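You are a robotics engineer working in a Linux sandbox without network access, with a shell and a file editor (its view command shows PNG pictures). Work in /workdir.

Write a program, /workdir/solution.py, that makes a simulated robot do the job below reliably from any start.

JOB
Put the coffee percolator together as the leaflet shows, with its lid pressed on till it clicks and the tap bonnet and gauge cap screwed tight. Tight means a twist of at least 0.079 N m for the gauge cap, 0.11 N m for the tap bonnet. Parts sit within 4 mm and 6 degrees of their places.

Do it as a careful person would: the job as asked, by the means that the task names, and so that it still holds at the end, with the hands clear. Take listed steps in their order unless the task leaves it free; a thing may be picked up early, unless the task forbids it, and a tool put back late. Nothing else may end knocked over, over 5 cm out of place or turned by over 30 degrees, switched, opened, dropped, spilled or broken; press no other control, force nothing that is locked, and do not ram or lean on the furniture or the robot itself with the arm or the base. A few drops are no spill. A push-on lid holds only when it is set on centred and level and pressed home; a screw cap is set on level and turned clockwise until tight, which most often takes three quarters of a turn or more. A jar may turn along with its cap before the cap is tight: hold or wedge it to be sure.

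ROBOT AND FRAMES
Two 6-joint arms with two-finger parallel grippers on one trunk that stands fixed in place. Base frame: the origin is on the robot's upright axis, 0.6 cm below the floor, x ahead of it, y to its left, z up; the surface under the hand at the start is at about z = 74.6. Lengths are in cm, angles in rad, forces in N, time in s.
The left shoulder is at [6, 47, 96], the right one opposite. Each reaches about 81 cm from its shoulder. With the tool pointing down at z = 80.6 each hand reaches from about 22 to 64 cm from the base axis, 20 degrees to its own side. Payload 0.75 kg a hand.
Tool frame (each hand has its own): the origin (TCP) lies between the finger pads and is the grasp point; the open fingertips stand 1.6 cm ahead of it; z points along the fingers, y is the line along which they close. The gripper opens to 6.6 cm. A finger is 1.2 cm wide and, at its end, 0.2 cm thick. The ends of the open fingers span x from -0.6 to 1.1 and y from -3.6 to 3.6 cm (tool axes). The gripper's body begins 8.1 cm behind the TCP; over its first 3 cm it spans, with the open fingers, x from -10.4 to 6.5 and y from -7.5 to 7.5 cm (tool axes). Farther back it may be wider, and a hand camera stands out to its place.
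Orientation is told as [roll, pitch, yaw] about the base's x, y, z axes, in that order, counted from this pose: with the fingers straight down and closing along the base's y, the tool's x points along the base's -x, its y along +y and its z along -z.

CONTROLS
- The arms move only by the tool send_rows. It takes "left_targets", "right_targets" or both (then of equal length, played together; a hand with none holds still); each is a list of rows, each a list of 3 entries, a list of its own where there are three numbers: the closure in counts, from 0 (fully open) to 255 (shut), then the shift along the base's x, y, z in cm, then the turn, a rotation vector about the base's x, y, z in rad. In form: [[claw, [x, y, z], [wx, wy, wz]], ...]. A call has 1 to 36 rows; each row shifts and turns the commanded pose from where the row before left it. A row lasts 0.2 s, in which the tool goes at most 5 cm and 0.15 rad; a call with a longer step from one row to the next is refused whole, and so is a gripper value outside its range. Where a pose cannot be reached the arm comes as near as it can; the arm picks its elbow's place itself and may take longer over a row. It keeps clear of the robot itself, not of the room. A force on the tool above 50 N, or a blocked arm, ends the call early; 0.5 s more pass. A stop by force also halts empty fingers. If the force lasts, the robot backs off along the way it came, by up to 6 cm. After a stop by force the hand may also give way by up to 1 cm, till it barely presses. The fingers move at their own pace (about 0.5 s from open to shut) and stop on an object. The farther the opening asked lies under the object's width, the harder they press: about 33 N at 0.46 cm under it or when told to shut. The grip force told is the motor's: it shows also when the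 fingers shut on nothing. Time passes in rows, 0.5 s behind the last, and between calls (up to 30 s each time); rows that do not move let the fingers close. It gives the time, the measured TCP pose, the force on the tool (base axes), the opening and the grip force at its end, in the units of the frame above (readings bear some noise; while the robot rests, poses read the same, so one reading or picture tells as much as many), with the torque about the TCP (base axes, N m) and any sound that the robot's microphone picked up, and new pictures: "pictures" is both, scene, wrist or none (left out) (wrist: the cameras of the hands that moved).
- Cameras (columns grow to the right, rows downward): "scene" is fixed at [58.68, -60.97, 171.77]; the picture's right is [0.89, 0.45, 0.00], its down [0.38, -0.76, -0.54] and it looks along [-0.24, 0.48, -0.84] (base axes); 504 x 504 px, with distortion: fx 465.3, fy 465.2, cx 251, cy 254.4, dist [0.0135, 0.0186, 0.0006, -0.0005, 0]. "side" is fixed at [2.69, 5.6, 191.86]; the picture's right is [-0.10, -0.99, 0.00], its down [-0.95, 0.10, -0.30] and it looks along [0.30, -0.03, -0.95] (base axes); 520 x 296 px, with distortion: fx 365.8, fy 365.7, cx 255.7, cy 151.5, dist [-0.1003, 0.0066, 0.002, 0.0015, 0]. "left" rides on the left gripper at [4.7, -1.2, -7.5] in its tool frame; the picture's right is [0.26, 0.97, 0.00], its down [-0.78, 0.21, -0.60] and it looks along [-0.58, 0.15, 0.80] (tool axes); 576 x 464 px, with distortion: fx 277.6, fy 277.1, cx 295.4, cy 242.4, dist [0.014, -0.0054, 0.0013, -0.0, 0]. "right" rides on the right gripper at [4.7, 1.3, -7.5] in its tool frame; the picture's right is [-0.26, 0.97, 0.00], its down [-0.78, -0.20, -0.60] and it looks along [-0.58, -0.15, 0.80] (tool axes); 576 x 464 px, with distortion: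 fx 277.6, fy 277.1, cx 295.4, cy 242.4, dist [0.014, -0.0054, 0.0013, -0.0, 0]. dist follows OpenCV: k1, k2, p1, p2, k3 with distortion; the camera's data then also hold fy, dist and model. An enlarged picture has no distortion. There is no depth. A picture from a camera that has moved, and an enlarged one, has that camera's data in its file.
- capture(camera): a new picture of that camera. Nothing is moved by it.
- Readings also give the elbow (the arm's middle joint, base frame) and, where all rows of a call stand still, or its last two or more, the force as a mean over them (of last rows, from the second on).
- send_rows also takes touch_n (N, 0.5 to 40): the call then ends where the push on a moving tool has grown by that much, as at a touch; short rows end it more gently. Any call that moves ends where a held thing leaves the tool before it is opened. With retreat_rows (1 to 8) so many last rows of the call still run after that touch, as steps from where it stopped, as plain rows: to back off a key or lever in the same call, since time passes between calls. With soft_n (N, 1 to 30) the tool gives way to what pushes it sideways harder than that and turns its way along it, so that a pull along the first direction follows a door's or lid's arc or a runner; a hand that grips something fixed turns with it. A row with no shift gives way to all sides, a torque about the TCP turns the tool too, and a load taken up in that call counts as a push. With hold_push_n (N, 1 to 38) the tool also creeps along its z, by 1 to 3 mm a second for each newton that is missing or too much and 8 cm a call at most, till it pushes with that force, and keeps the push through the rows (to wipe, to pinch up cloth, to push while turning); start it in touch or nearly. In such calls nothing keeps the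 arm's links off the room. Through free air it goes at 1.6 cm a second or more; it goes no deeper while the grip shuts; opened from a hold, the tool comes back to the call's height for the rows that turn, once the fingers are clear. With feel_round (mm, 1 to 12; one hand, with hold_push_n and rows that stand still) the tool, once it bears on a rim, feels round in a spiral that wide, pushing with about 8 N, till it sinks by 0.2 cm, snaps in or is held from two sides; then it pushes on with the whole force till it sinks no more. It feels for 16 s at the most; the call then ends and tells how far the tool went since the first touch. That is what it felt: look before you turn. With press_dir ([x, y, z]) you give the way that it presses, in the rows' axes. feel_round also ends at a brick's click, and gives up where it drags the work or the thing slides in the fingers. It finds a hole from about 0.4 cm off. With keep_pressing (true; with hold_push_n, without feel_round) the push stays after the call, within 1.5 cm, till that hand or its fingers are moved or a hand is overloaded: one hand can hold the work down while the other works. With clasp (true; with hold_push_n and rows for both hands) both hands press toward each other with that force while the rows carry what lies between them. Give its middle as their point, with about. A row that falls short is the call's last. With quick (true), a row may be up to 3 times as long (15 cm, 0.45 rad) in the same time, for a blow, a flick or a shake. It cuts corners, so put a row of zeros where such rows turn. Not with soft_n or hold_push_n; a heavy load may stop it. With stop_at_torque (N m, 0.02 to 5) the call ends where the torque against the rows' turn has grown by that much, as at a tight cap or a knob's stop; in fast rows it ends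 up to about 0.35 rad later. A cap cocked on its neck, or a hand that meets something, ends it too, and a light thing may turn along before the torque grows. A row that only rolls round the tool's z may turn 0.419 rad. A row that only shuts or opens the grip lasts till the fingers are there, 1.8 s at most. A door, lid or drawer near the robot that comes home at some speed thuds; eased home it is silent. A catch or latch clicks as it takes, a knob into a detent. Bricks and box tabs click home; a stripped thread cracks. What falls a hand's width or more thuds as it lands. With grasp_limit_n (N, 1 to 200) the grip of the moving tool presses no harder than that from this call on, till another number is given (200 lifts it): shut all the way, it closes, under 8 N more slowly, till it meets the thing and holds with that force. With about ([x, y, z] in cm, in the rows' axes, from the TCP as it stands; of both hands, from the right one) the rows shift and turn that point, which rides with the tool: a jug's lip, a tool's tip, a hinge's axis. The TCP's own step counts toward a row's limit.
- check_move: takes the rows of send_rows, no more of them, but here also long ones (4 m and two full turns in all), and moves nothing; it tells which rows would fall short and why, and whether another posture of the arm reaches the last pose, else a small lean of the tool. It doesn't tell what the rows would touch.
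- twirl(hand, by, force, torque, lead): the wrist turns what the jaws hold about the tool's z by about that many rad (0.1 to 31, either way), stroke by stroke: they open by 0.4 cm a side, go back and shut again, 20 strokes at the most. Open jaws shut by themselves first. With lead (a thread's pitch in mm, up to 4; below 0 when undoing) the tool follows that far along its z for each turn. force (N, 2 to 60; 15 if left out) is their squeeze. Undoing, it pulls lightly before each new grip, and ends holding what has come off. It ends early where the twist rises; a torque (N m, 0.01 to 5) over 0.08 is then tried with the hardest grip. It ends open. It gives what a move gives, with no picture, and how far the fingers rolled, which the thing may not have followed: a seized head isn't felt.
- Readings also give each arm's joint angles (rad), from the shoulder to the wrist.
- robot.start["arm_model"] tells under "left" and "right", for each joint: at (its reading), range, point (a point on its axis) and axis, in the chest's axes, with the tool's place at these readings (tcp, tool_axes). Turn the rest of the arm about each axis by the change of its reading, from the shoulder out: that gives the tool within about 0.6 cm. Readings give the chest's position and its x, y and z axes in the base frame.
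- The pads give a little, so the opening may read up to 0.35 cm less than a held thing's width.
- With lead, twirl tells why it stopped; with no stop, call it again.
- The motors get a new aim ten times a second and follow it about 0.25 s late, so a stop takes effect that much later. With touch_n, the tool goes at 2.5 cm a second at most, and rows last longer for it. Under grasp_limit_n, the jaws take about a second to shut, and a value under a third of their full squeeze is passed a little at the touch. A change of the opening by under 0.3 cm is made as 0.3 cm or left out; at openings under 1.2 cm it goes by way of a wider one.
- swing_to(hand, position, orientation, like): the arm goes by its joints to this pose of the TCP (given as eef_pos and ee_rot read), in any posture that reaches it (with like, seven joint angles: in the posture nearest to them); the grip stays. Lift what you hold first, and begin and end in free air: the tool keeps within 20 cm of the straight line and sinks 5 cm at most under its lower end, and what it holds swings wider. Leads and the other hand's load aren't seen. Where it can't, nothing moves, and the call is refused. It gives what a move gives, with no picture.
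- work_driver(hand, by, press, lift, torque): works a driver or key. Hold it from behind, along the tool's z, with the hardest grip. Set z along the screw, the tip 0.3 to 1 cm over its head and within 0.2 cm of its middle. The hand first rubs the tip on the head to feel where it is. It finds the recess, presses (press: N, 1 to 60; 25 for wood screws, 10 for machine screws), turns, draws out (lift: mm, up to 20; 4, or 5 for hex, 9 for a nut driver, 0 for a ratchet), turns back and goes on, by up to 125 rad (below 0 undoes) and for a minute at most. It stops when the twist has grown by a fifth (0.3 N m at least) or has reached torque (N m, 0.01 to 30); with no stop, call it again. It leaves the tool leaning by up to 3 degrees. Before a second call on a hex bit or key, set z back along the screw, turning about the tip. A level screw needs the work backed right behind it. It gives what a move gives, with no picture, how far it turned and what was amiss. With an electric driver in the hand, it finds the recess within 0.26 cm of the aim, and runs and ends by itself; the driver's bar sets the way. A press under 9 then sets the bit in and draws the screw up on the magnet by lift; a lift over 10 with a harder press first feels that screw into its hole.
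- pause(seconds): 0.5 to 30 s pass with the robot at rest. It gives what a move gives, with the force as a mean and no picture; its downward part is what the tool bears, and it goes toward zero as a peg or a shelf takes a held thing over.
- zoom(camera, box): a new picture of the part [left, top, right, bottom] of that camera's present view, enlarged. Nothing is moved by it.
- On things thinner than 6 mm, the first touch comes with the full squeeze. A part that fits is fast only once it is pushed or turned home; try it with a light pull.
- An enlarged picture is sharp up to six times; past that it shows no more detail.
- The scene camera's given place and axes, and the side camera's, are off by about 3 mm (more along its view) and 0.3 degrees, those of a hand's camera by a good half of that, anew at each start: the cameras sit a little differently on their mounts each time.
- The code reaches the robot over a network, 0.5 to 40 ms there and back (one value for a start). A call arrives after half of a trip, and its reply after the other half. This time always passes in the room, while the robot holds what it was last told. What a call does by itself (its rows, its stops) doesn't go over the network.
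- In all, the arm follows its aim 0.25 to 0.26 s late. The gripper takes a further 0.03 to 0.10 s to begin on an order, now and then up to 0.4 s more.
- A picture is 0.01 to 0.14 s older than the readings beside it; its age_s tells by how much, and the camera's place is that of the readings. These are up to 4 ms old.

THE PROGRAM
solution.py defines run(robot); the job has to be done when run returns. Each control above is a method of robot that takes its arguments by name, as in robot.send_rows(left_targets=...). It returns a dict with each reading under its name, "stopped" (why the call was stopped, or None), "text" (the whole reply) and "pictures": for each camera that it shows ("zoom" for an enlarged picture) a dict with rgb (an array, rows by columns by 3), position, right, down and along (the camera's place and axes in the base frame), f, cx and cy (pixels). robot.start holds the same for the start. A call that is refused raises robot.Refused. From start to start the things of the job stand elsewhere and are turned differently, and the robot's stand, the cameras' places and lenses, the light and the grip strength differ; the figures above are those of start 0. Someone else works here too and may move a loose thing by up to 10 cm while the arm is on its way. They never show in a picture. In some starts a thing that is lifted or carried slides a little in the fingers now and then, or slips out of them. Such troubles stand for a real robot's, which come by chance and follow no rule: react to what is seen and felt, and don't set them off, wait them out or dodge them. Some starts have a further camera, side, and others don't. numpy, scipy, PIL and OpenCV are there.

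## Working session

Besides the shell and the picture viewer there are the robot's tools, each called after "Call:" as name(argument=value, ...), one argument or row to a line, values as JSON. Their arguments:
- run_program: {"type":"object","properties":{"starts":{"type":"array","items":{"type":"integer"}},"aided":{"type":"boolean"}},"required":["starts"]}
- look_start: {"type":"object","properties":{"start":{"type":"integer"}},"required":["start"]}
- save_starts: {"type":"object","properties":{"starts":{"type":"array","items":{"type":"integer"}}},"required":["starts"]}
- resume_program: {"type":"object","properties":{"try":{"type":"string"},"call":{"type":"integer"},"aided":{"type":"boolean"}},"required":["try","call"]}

Start 0 reads:
time_s: 0.0
left_eef_pos: [33.44, 11.53, 99.82]
left_ee_rot: [0.018, 0.012, -0.002]
left_wrist_force: [0.2, -0.3, -1.0]
left_ft_torque: [0.01, 0.01, -0.01]
left_gripper_width: 6.59
left_finger_force: 0.0
left_joint angles: [0.913, 0.332, 0.0, 1.328, 0.0, 1.504, 0.909]
left_elbow: [15.38, 34.8, 122.41]
right_eef_pos: [37.64, -29.73, 103.25]
right_ee_rot: [-0.008, 0.019, 0.002]
right_wrist_force: [0.4, -0.6, 0.5]
right_ft_torque: [0.01, 0.02, -0.01]
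right_gripper_width: 6.59
right_finger_force: 0.0
right_joint angles: [0.499, 0.023, 0.0, 1.637, 0.002, 1.504, 0.496]
right_elbow: [11.81, -43.79, 125.92]
chest position: [0.0, 0.0, 96.0]
chest axes: [[1.0, 0.0, 0.0], [0.0, 1.0, 0.0], [0.0, 0.0, 1.0]]
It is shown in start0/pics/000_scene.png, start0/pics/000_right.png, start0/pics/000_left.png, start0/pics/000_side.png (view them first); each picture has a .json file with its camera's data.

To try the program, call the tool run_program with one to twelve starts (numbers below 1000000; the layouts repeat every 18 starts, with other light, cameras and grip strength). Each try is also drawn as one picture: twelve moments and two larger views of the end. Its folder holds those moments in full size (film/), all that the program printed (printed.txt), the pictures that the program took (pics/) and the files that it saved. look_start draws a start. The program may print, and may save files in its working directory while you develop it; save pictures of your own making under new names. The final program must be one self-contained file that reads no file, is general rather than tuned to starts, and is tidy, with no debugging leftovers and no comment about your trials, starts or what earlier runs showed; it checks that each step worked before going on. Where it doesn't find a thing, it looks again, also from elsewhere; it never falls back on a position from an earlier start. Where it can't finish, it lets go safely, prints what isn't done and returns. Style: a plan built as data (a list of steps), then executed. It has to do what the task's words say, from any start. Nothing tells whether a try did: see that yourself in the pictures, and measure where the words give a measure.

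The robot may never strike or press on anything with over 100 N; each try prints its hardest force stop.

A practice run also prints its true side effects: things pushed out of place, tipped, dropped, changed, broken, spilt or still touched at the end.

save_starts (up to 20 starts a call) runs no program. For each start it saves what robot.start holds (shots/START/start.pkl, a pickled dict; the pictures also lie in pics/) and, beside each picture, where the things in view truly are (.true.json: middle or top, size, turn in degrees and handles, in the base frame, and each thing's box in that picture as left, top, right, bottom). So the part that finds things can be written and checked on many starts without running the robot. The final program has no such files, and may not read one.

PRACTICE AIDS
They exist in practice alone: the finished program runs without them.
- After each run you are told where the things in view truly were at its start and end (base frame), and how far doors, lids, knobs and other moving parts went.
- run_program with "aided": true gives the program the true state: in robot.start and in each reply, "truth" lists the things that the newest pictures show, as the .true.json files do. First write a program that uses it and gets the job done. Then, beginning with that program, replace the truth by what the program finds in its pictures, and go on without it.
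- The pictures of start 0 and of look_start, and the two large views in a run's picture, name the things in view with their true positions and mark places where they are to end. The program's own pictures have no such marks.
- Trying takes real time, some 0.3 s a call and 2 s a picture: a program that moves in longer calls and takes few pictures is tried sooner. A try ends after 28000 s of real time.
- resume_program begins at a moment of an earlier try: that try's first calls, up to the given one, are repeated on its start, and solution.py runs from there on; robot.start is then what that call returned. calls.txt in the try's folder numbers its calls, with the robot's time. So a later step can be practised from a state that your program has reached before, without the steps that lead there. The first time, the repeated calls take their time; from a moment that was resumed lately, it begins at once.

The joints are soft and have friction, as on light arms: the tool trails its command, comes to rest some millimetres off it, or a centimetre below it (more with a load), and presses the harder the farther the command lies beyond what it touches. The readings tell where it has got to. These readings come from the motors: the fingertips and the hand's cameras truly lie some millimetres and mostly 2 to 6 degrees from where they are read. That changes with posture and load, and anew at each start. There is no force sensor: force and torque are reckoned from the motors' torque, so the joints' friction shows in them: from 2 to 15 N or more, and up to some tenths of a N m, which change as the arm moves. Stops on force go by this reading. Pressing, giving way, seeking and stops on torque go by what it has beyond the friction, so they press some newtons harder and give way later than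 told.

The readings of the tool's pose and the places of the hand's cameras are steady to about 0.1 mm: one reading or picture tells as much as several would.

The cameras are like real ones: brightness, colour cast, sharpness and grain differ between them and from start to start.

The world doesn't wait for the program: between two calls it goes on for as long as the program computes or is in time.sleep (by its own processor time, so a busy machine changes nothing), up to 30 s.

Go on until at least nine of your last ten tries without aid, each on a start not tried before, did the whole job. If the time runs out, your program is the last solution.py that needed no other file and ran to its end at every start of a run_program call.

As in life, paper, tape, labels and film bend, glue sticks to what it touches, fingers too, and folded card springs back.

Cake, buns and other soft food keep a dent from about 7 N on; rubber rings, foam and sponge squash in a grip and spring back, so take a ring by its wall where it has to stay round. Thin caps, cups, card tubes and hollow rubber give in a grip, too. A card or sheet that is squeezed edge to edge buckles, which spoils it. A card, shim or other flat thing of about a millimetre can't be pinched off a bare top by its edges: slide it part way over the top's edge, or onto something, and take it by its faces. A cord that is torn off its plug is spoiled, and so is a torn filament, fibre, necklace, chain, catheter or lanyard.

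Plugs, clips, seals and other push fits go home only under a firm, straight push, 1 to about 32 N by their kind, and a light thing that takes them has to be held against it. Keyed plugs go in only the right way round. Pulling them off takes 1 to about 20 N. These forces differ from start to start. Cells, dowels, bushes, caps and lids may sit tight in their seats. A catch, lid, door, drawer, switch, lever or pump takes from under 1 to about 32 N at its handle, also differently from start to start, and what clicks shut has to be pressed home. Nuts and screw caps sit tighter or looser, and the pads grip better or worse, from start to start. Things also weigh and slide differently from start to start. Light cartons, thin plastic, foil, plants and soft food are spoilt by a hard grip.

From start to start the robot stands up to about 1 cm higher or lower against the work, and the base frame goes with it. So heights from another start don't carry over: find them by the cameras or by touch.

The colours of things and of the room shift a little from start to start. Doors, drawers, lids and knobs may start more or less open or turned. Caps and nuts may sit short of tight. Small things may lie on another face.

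```bash
cd /workdir; ls -laR . | head -50; cat start0/pics/*.json; nproc; free -g; python3 -c "import cv2, numpy, scipy; print(cv2.__version__, numpy.__version__, scipy.__version__)"; pip list 2>/dev/null
```

```text
.:
total 16
drwxr-xr-x  4 agent agent 4096 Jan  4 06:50 .
drwxr-xr-x 22 root  root  4096 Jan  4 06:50 ..
drwxr-xr-x  2 agent agent 4096 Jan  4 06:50 pics
drwxr-xr-x  3 agent agent 4096 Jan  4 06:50 start0

./pics:
total 8
drwxr-xr-x 2 agent agent 4096 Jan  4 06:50 .
drwxr-xr-x 4 agent agent 4096 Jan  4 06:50 ..

./start0:
total 12
drwxr-xr-x 3 agent agent 4096 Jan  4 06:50 .
drwxr-xr-x 4 agent agent 4096 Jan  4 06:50 ..
drwxr-xr-x 2 agent agent 4096 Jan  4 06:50 pics

./start0/pics:
total 1416
drwxr-xr-x 2 agent agent   4096 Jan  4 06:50 .
drwxr-xr-x 3 agent agent   4096 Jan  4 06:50 ..
-rw-r--r-- 1 agent agent    271 Jan  1  1970 000_left.json
-rw-r--r-- 1 agent agent 383686 Jan  1  1970 000_left.png
-rw-r--r-- 1 agent agent    273 Jan  1  1970 000_right.json
-rw-r--r-- 1 agent agent 361575 Jan  1  1970 000_right.png
-rw-r--r-- 1 agent agent    272 Jan  1  1970 000_scene.json
-rw-r--r-- 1 agent agent 437698 Jan  1  1970 000_scene.png
-rw-r--r-- 1 agent agent    267 Jan  1  1970 000_side.json
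-rw-r--r-- 1 agent agent 233478 Jan  1  1970 000_side.png
{"position": [28.69, 10.27, 107.47], "right": [-0.2534, 0.9672, 0.0192], "down": [0.7834, 0.1935, 0.5906], "along": [0.5676, 0.1647, -0.8067], "f": 277.6, "cx": 295.4, "cy": 242.4, "fy": 277.1, "dist": [0.014, -0.0054, 0.0013, -0.0, 0], "model": "radial", "age_s": 0.126}{"position": [33.18, -28.43, 110.85], "right": [0.2539, 0.9671, -0.014], "down": [0.7873, -0.1983, 0.5839], "along": [0.5619, -0.1593, -0.8117], "f": 277.6, "cx": 295.4, "cy": 242.4, "fy": 277.1, "dist": [0.014, -0.0054, 0.0013, -0.0, 0], "model": "radial", "age_s": 0.119}{"position": [58.68, -60.97, 171.77], "right": [0.8945, 0.447, 0.0], "down": [0.3776, -0.7555, -0.5354], "along": [-0.2393, 0.4789, -0.8446], "f": 465.3, "cx": 251.0, "cy": 254.4, "fy": 465.2, "dist": [0.0135, 0.0186, 0.0006, -0.0005, 0], "model": "radial", "age_s": 0.12}{"position": [2.69, 5.6, 191.86], "right": [-0.1047, -0.9945, 0.0], "down": [-0.9493, 0.1, -0.2981], "along": [0.2965, -0.0312, -0.9545], "f": 365.8, "cx": 255.7, "cy": 151.5, "fy": 365.7, "dist": [-0.1003, 0.0066, 0.002, 0.0015, 0], "model": "radial", "age_s": 0.12}2
               total        used        free      shared  buff/cache   available
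Mem:               3           0           3           0           0           3
Swap:              0           0           0
4.12.0 2.3.5 1.16.1
```

View /workdir/start0/pics/000_scene.png

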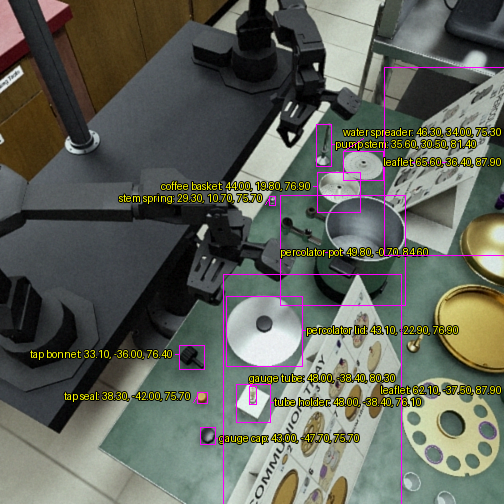

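View /workdir/start0/pics/000_right.png

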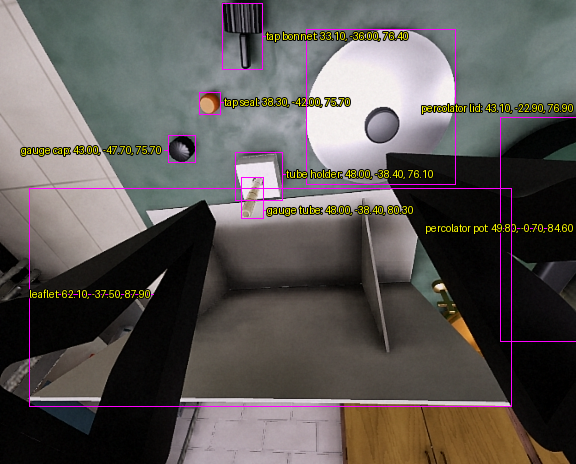

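View /workdir/start0/pics/000_left.png

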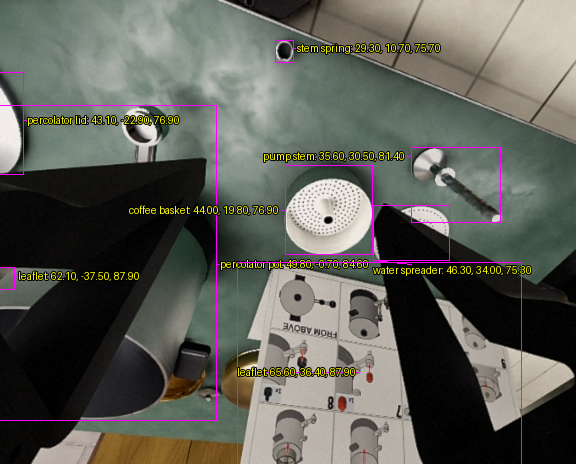

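View /workdir/start0/pics/000_side.png

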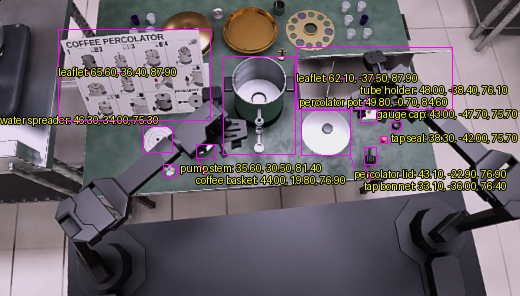

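Call:
save_starts(
  starts=[0,1,2,3,4,5,6,7,8,9,10,11,12,13,14,15,16,17],
)

```text
shots/0: start.pkl, pics/000_scene.true.json, pics/000_right.true.json, pics/000_left.true.json, pics/000_side.true.json
shots/1: start.pkl, pics/000_scene.true.json, pics/000_right.true.json, pics/000_left.true.json, pics/000_side.true.json
shots/2: start.pkl, pics/000_scene.true.json, pics/000_right.true.json, pics/000_left.true.json, pics/000_side.true.json
shots/3: start.pkl, pics/000_scene.true.json, pics/000_right.true.json, pics/000_left.true.json, pics/000_side.true.json
shots/4: start.pkl, pics/000_scene.true.json, pics/000_right.true.json, pics/000_left.true.json, pics/000_side.true.json
shots/5: start.pkl, pics/000_scene.true.json, pics/000_right.true.json, pics/000_left.true.json, pics/000_side.true.json
shots/6: start.pkl, pics/000_scene.true.json, pics/000_right.true.json, pics/000_left.true.json, pics/000_side.true.json
shots/7: start.pkl, pics/000_scene.true.json, pics/000_right.true.json, pics/000_left.true.json, pics/000_side.true.json
shots/8: start.pkl, pics/000_scene.true.json, pics/000_right.true.json, pics/000_left.true.json, pics/000_side.true.json
shots/9: start.pkl, pics/000_scene.true.json, pics/000_right.true.json, pics/000_left.true.json, pics/000_side.true.json
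shots/10: start.pkl, pics/000_scene.true.json, pics/000_right.true.json, pics/000_left.true.json, pics/000_side.true.json
shots/11: start.pkl, pics/000_scene.true.json, pics/000_right.true.json, pics/000_left.true.json, pics/000_side.true.json
shots/12: start.pkl, pics/000_scene.true.json, pics/000_right.true.json, pics/000_left.true.json, pics/000_side.true.json
shots/13: start.pkl, pics/000_scene.true.json, pics/000_right.true.json, pics/000_left.true.json, pics/000_side.true.json
shots/14: start.pkl, pics/000_scene.true.json, pics/000_right.true.json, pics/000_left.true.json, pics/000_side.true.json
shots/15: start.pkl, pics/000_scene.true.json, pics/000_right.true.json, pics/000_left.true.json, pics/000_side.true.json
shots/16: start.pkl, pics/000_scene.true.json, pics/000_right.true.json, pics/000_left.true.json, pics/000_side.true.json
shots/17: start.pkl, pics/000_scene.true.json, pics/000_right.true.json, pics/000_left.true.json, pics/000_side.true.json
```

```bash
cd /workdir; ls -R shots | head -40; ls pics | head
```

```text
shots:
0
1
10
11
12
13
14
15
16
17
2
3
4
5
6
7
8
9

shots/0:
pics
start.pkl

shots/0/pics:
000_left.json
000_left.png
000_left.true.json
000_right.json
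000_right.png
000_right.true.json
000_scene.json
000_scene.png
000_scene.true.json
000_side.json
000_side.png
000_side.true.json

shots/1:
pics
```

```bash
cd /workdir; cat shots/0/pics/000_scene.true.json; echo; python3 -c "
import pickle
d=pickle.load(open('shots/0/start.pkl','rb'))
for k,v in d.items():
    if k=='pictures':
        for c,p in v.items(): print(c,{a:(b if a!='rgb' else b.shape) for a,b in p.items()})
    else: print(k,':',v)
"
```

```text
{"time_s": 0.0, "things": [{"name": "percolator pot", "centre": [49.8, -0.7, 84.6], "size": [21.6, 27.7, 20.0], "yaw": -96.0, "tilt": 0, "foot_top_z": [74.6, 94.6], "box": [280, 195, 405, 305]}, {"name": "pump stem", "centre": [35.6, 30.5, 81.4], "size": [4.0, 4.0, 13.5], "yaw": -108.0, "tilt": 0, "foot_top_z": [74.6, 88.1], "box": [316, 124, 331, 166]}, {"name": "stem spring", "centre": [29.3, 10.7, 75.7], "size": [1.7, 1.7, 2.2], "yaw": 29.0, "tilt": 0, "foot_top_z": [74.6, 76.8], "box": [269, 196, 275, 205]}, {"name": "coffee basket", "centre": [44.0, 19.8, 76.9], "size": [10.5, 10.5, 4.5], "yaw": -177.0, "tilt": 0, "foot_top_z": [74.6, 79.1], "box": [317, 172, 360, 212]}, {"name": "water spreader", "centre": [46.3, 34.0, 75.3], "size": [10.8, 10.8, 1.4], "yaw": 74.0, "tilt": 0, "foot_top_z": [74.6, 76.0], "box": [343, 151, 383, 180]}, {"name": "gauge tube", "centre": [48.0, -38.4, 80.3], "size": [1.2, 1.2, 10.4], "yaw": -93.0, "tilt": 0, "foot_top_z": [75.1, 85.5], "box": [249, 386, 256, 404]}, {"name": "tap seal", "centre": [38.3, -42.0, 75.7], "size": [2.0, 2.0, 2.2], "yaw": 46.0, "tilt": 0, "foot_top_z": [74.6, 76.8], "box": [197, 392, 207, 403]}, {"name": "percolator lid", "centre": [43.1, -22.9, 76.9], "size": [16.6, 16.6, 4.6], "yaw": 88.0, "tilt": 0, "foot_top_z": [74.6, 79.2], "box": [226, 296, 302, 366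]}, {"name": "gauge cap", "centre": [43.0, -47.7, 75.7], "size": [2.7, 2.7, 2.2], "yaw": 136.0, "tilt": 0, "foot_top_z": [74.6, 76.8], "box": [200, 427, 215, 444]}, {"name": "tap bonnet", "centre": [33.1, -36.0, 76.4], "size": [3.6, 3.6, 5.2], "yaw": -12.0, "tilt": 90, "foot_top_z": [74.6, 78.2], "box": [179, 345, 204, 369]}, {"name": "tube holder", "centre": [48.0, -38.4, 76.1], "size": [5.0, 5.0, 3.0], "yaw": -93.0, "tilt": 0, "foot_top_z": [74.6, 77.6], "box": [236, 384, 270, 422]}, {"name": "leaflet", "centre": [62.1, -37.5, 87.9], "size": [42.0, 19.3, 26.5], "yaw": 88.0, "tilt": 0, "foot_top_z": [74.6, 101.2], "box": [223, 274, 401, 512]}, {"name": "leaflet", "centre": [65.6, 36.4, 87.9], "size": [42.0, 19.3, 26.5], "yaw": -92.0, "tilt": 0, "foot_top_z": [74.6, 101.2], "box": [384, 67, 508, 255]}]}
stopped : None
text : time_s: 0.0
left_eef_pos: [33.44, 11.53, 99.82]
left_ee_rot: [0.018, 0.012, -0.002]
left_wrist_force: [0.2, -0.3, -1.0]
left_ft_torque: [0.01, 0.01, -0.01]
left_gripper_width: 6.59
left_finger_force: 0.0
left_joint angles: [0.913, 0.332, 0.0, 1.328, 0.0, 1.504, 0.909]
left_elbow: [15.38, 34.8, 122.41]
right_eef_pos: [37.64, -29.73, 103.25]
right_ee_rot: [-0.008, 0.019, 0.002]
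right_wrist_force: [0.4, -0.6, 0.5]
right_ft_torque: [0.01, 0.02, -0.01]
right_gripper_width: 6.59
right_finger_force: 0.0
right_joint angles: [0.499, 0.023, 0.0, 1.637, 0.002, 1.504, 0.496]
right_elbow: [11.81, -43.79, 125.92]
chest position: [0.0, 0.0, 96.0]
chest axes: [[1.0, 0.0, 0.0], [0.0, 1.0, 0.0], [0.0, 0.0, 1.0]]
time_s : 0.0
left_eef_pos : [33.44, 11.53, 99.82]
left_ee_rot : [0.018, 0.012, -0.002]
left_wrist_force : [0.2, -0.3, -1.0]
left_ft_torque : [0.01, 0.01, -0.01]
left_gripper_width : 6.59
left_finger_force : 0.0
left_joint angles : [0.913, 0.332, 0.0, 1.328, 0.0, 1.504, 0.909]
left_elbow : [15.38, 34.8, 122.41]
right_eef_pos : [37.64, -29.73, 103.25]
right_ee_rot : [-0.008, 0.019, 0.002]
right_wrist_force : [0.4, -0.6, 0.5]
right_ft_torque : [0.01, 0.02, -0.01]
right_gripper_width : 6.59
right_finger_force : 0.0
right_joint angles : [0.499, 0.023, 0.0, 1.637, 0.002, 1.504, 0.496]
right_elbow : [11.81, -43.79, 125.92]
chest position : [0.0, 0.0, 96.0]
chest axes : [[1.0, 0.0, 0.0], [0.0, 1.0, 0.0], [0.0, 0.0, 1.0]]
scene {'position': array([ 58.68, -60.97, 171.77]), 'right': array([0.8945, 0.447 , 0.    ]), 'down': array([ 0.3776, -0.7555, -0.5354]), 'along': array([-0.2393,  0.4789, -0.8446]), 'f': 465.3, 'cx': 251.0, 'cy': 254.4, 'fy': 465.2, 'dist': array([ 0.0135,  0.0186,  0.0006, -0.0005,  0.    ]), 'model': 'radial', 'age_s': 0.12, 'rgb': (504, 504, 3)}
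right {'position': array([ 33.18, -28.43, 110.85]), 'right': array([ 0.2539,  0.9671, -0.014 ]), 'down': array([ 0.7873, -0.1983,  0.5839]), 'along': array([ 0.5619, -0.1593, -0.8117]), 'f': 277.6, 'cx': 295.4, 'cy': 242.4, 'fy': 277.1, 'dist': array([ 0.014 , -0.0054,  0.0013, -0.    ,  0.    ]), 'model': 'radial', 'age_s': 0.119, 'rgb': (464, 576, 3)}
left {'position': array([ 28.69,  10.27, 107.47]), 'right': array([-0.2534,  0.9672,  0.0192]), 'down': array([0.7834, 0.1935, 0.5906]), 'along': array([ 0.5676,  0.1647, -0.8067]), 'f': 277.6, 'cx': 295.4, 'cy': 242.4, 'fy': 277.1, 'dist': array([ 0.014 , -0.0054,  0.0013, -0.    ,  0.    ]), 'model': 'radial', 'age_s': 0.126, 'rgb': (464, 576, 3)}
side {'position': array([  2.69,   5.6 , 191.86]), 'right': array([-0.1047, -0.9945,  0.    ]), 'down': array([-0.9493,  0.1   , -0.2981]), 'along': array([ 0.2965, -0.0312, -0.9545]), 'f': 365.8, 'cx': 255.7, 'cy': 151.5, 'fy': 365.7, 'dist': array([-0.1003,  0.0066,  0.002 ,  0.0015,  0.    ]), 'model': 'radial', 'age_s': 0.12, 'rgb': (296, 520, 3)}
arm_model : {'left': {'at': [0.91228, 0.33074, 0.0, 1.32854, 0.0007, 1.50395, 0.90897], 'range': [[-3.05433, 3.05433], [-1.81514, 1.22173], [0.0, 0.0], [0.03491, 3.10669], [-3.05433, 3.05433], [-1.8326, 2.19911], [-3.05433, 3.05433]], 'point': [[6.0, 47.0, -4.81], [6.0, 47.0, 0.0], [6.0, 47.0, 0.0], [15.41, 34.84, 26.44], [27.6, 19.08, 24.67], [33.69, 11.2, 23.79], [33.55, 11.38, 13.32]], 'axis': [[0.0, 0.0, -1.0], [0.7909, 0.6119, 0.0], [0.0, 0.0, 0.0], [0.7909, 0.6119, 0.0], [-0.6095, 0.7878, 0.0884], [0.7909, 0.612, -0.0006], [0.0137, -0.0167, 0.9998]], 'slides': [False, False, False, False, False, False, False], 'tcp': [33.43, 11.54, 3.82], 'tool_axes': [[-0.9999, 0.0024, 0.013], [0.0026, 0.9999, 0.0166], [-0.0129, 0.0167, -0.9998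]]}, 'right': {'at': [0.49916, 0.02251, 0.0, 1.63712, 0.0014, 1.50465, 0.49637], 'range': [[-3.05433, 3.05433], [-1.81514, 1.22173], [0.0, 0.0], [0.03491, 3.10669], [-3.05433, 3.05433], [-1.8326, 2.19911], [-3.05433, 3.05433]], 'point': [[6.0, -47.0, -4.8], [6.0, -47.0, 0.0], [6.0, -47.0, 0.0], [11.82, -43.83, 29.86], [29.31, -34.29, 28.09], [38.05, -29.52, 27.2], [37.84, -29.62, 16.73]], 'axis': [[0.0, 0.0, 1.0], [-0.4787, 0.878, 0.0], [0.0, 0.0, 0.0], [-0.4787, 0.878, 0.0], [0.8745, 0.4768, -0.0887], [-0.4786, 0.878, 0.0014], [-0.0205, -0.0096, -0.9997]], 'slides': [False, False, False, False, False, False, False], 'tcp': [37.65, -29.71, 7.23], 'tool_axes': [[-0.9998, -0.0019, 0.0197], [-0.0021, 1.0, -0.0095], [-0.0197, -0.0096, -0.9998]]}}
```

```bash
cd /workdir; mkdir -p v; python3 -c "
from PIL import Image
for j in range(2):
    im=Image.new('RGB',(504*3,504*3))
    for i in range(9):
        im.paste(Image.open(f'shots/{i+9*j}/pics/000_scene.png'),((i%3)*504,(i//3)*504))
    im.save(f'v/scenes{j}.png')
im=Image.new('RGB',(520*3,296*6))
for i in range(18):
    im.paste(Image.open(f'shots/{i}/pics/000_side.png'),((i%3)*520,(i//3)*296))
im.save('v/sides.png')
"
```

```text
(no output)
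```

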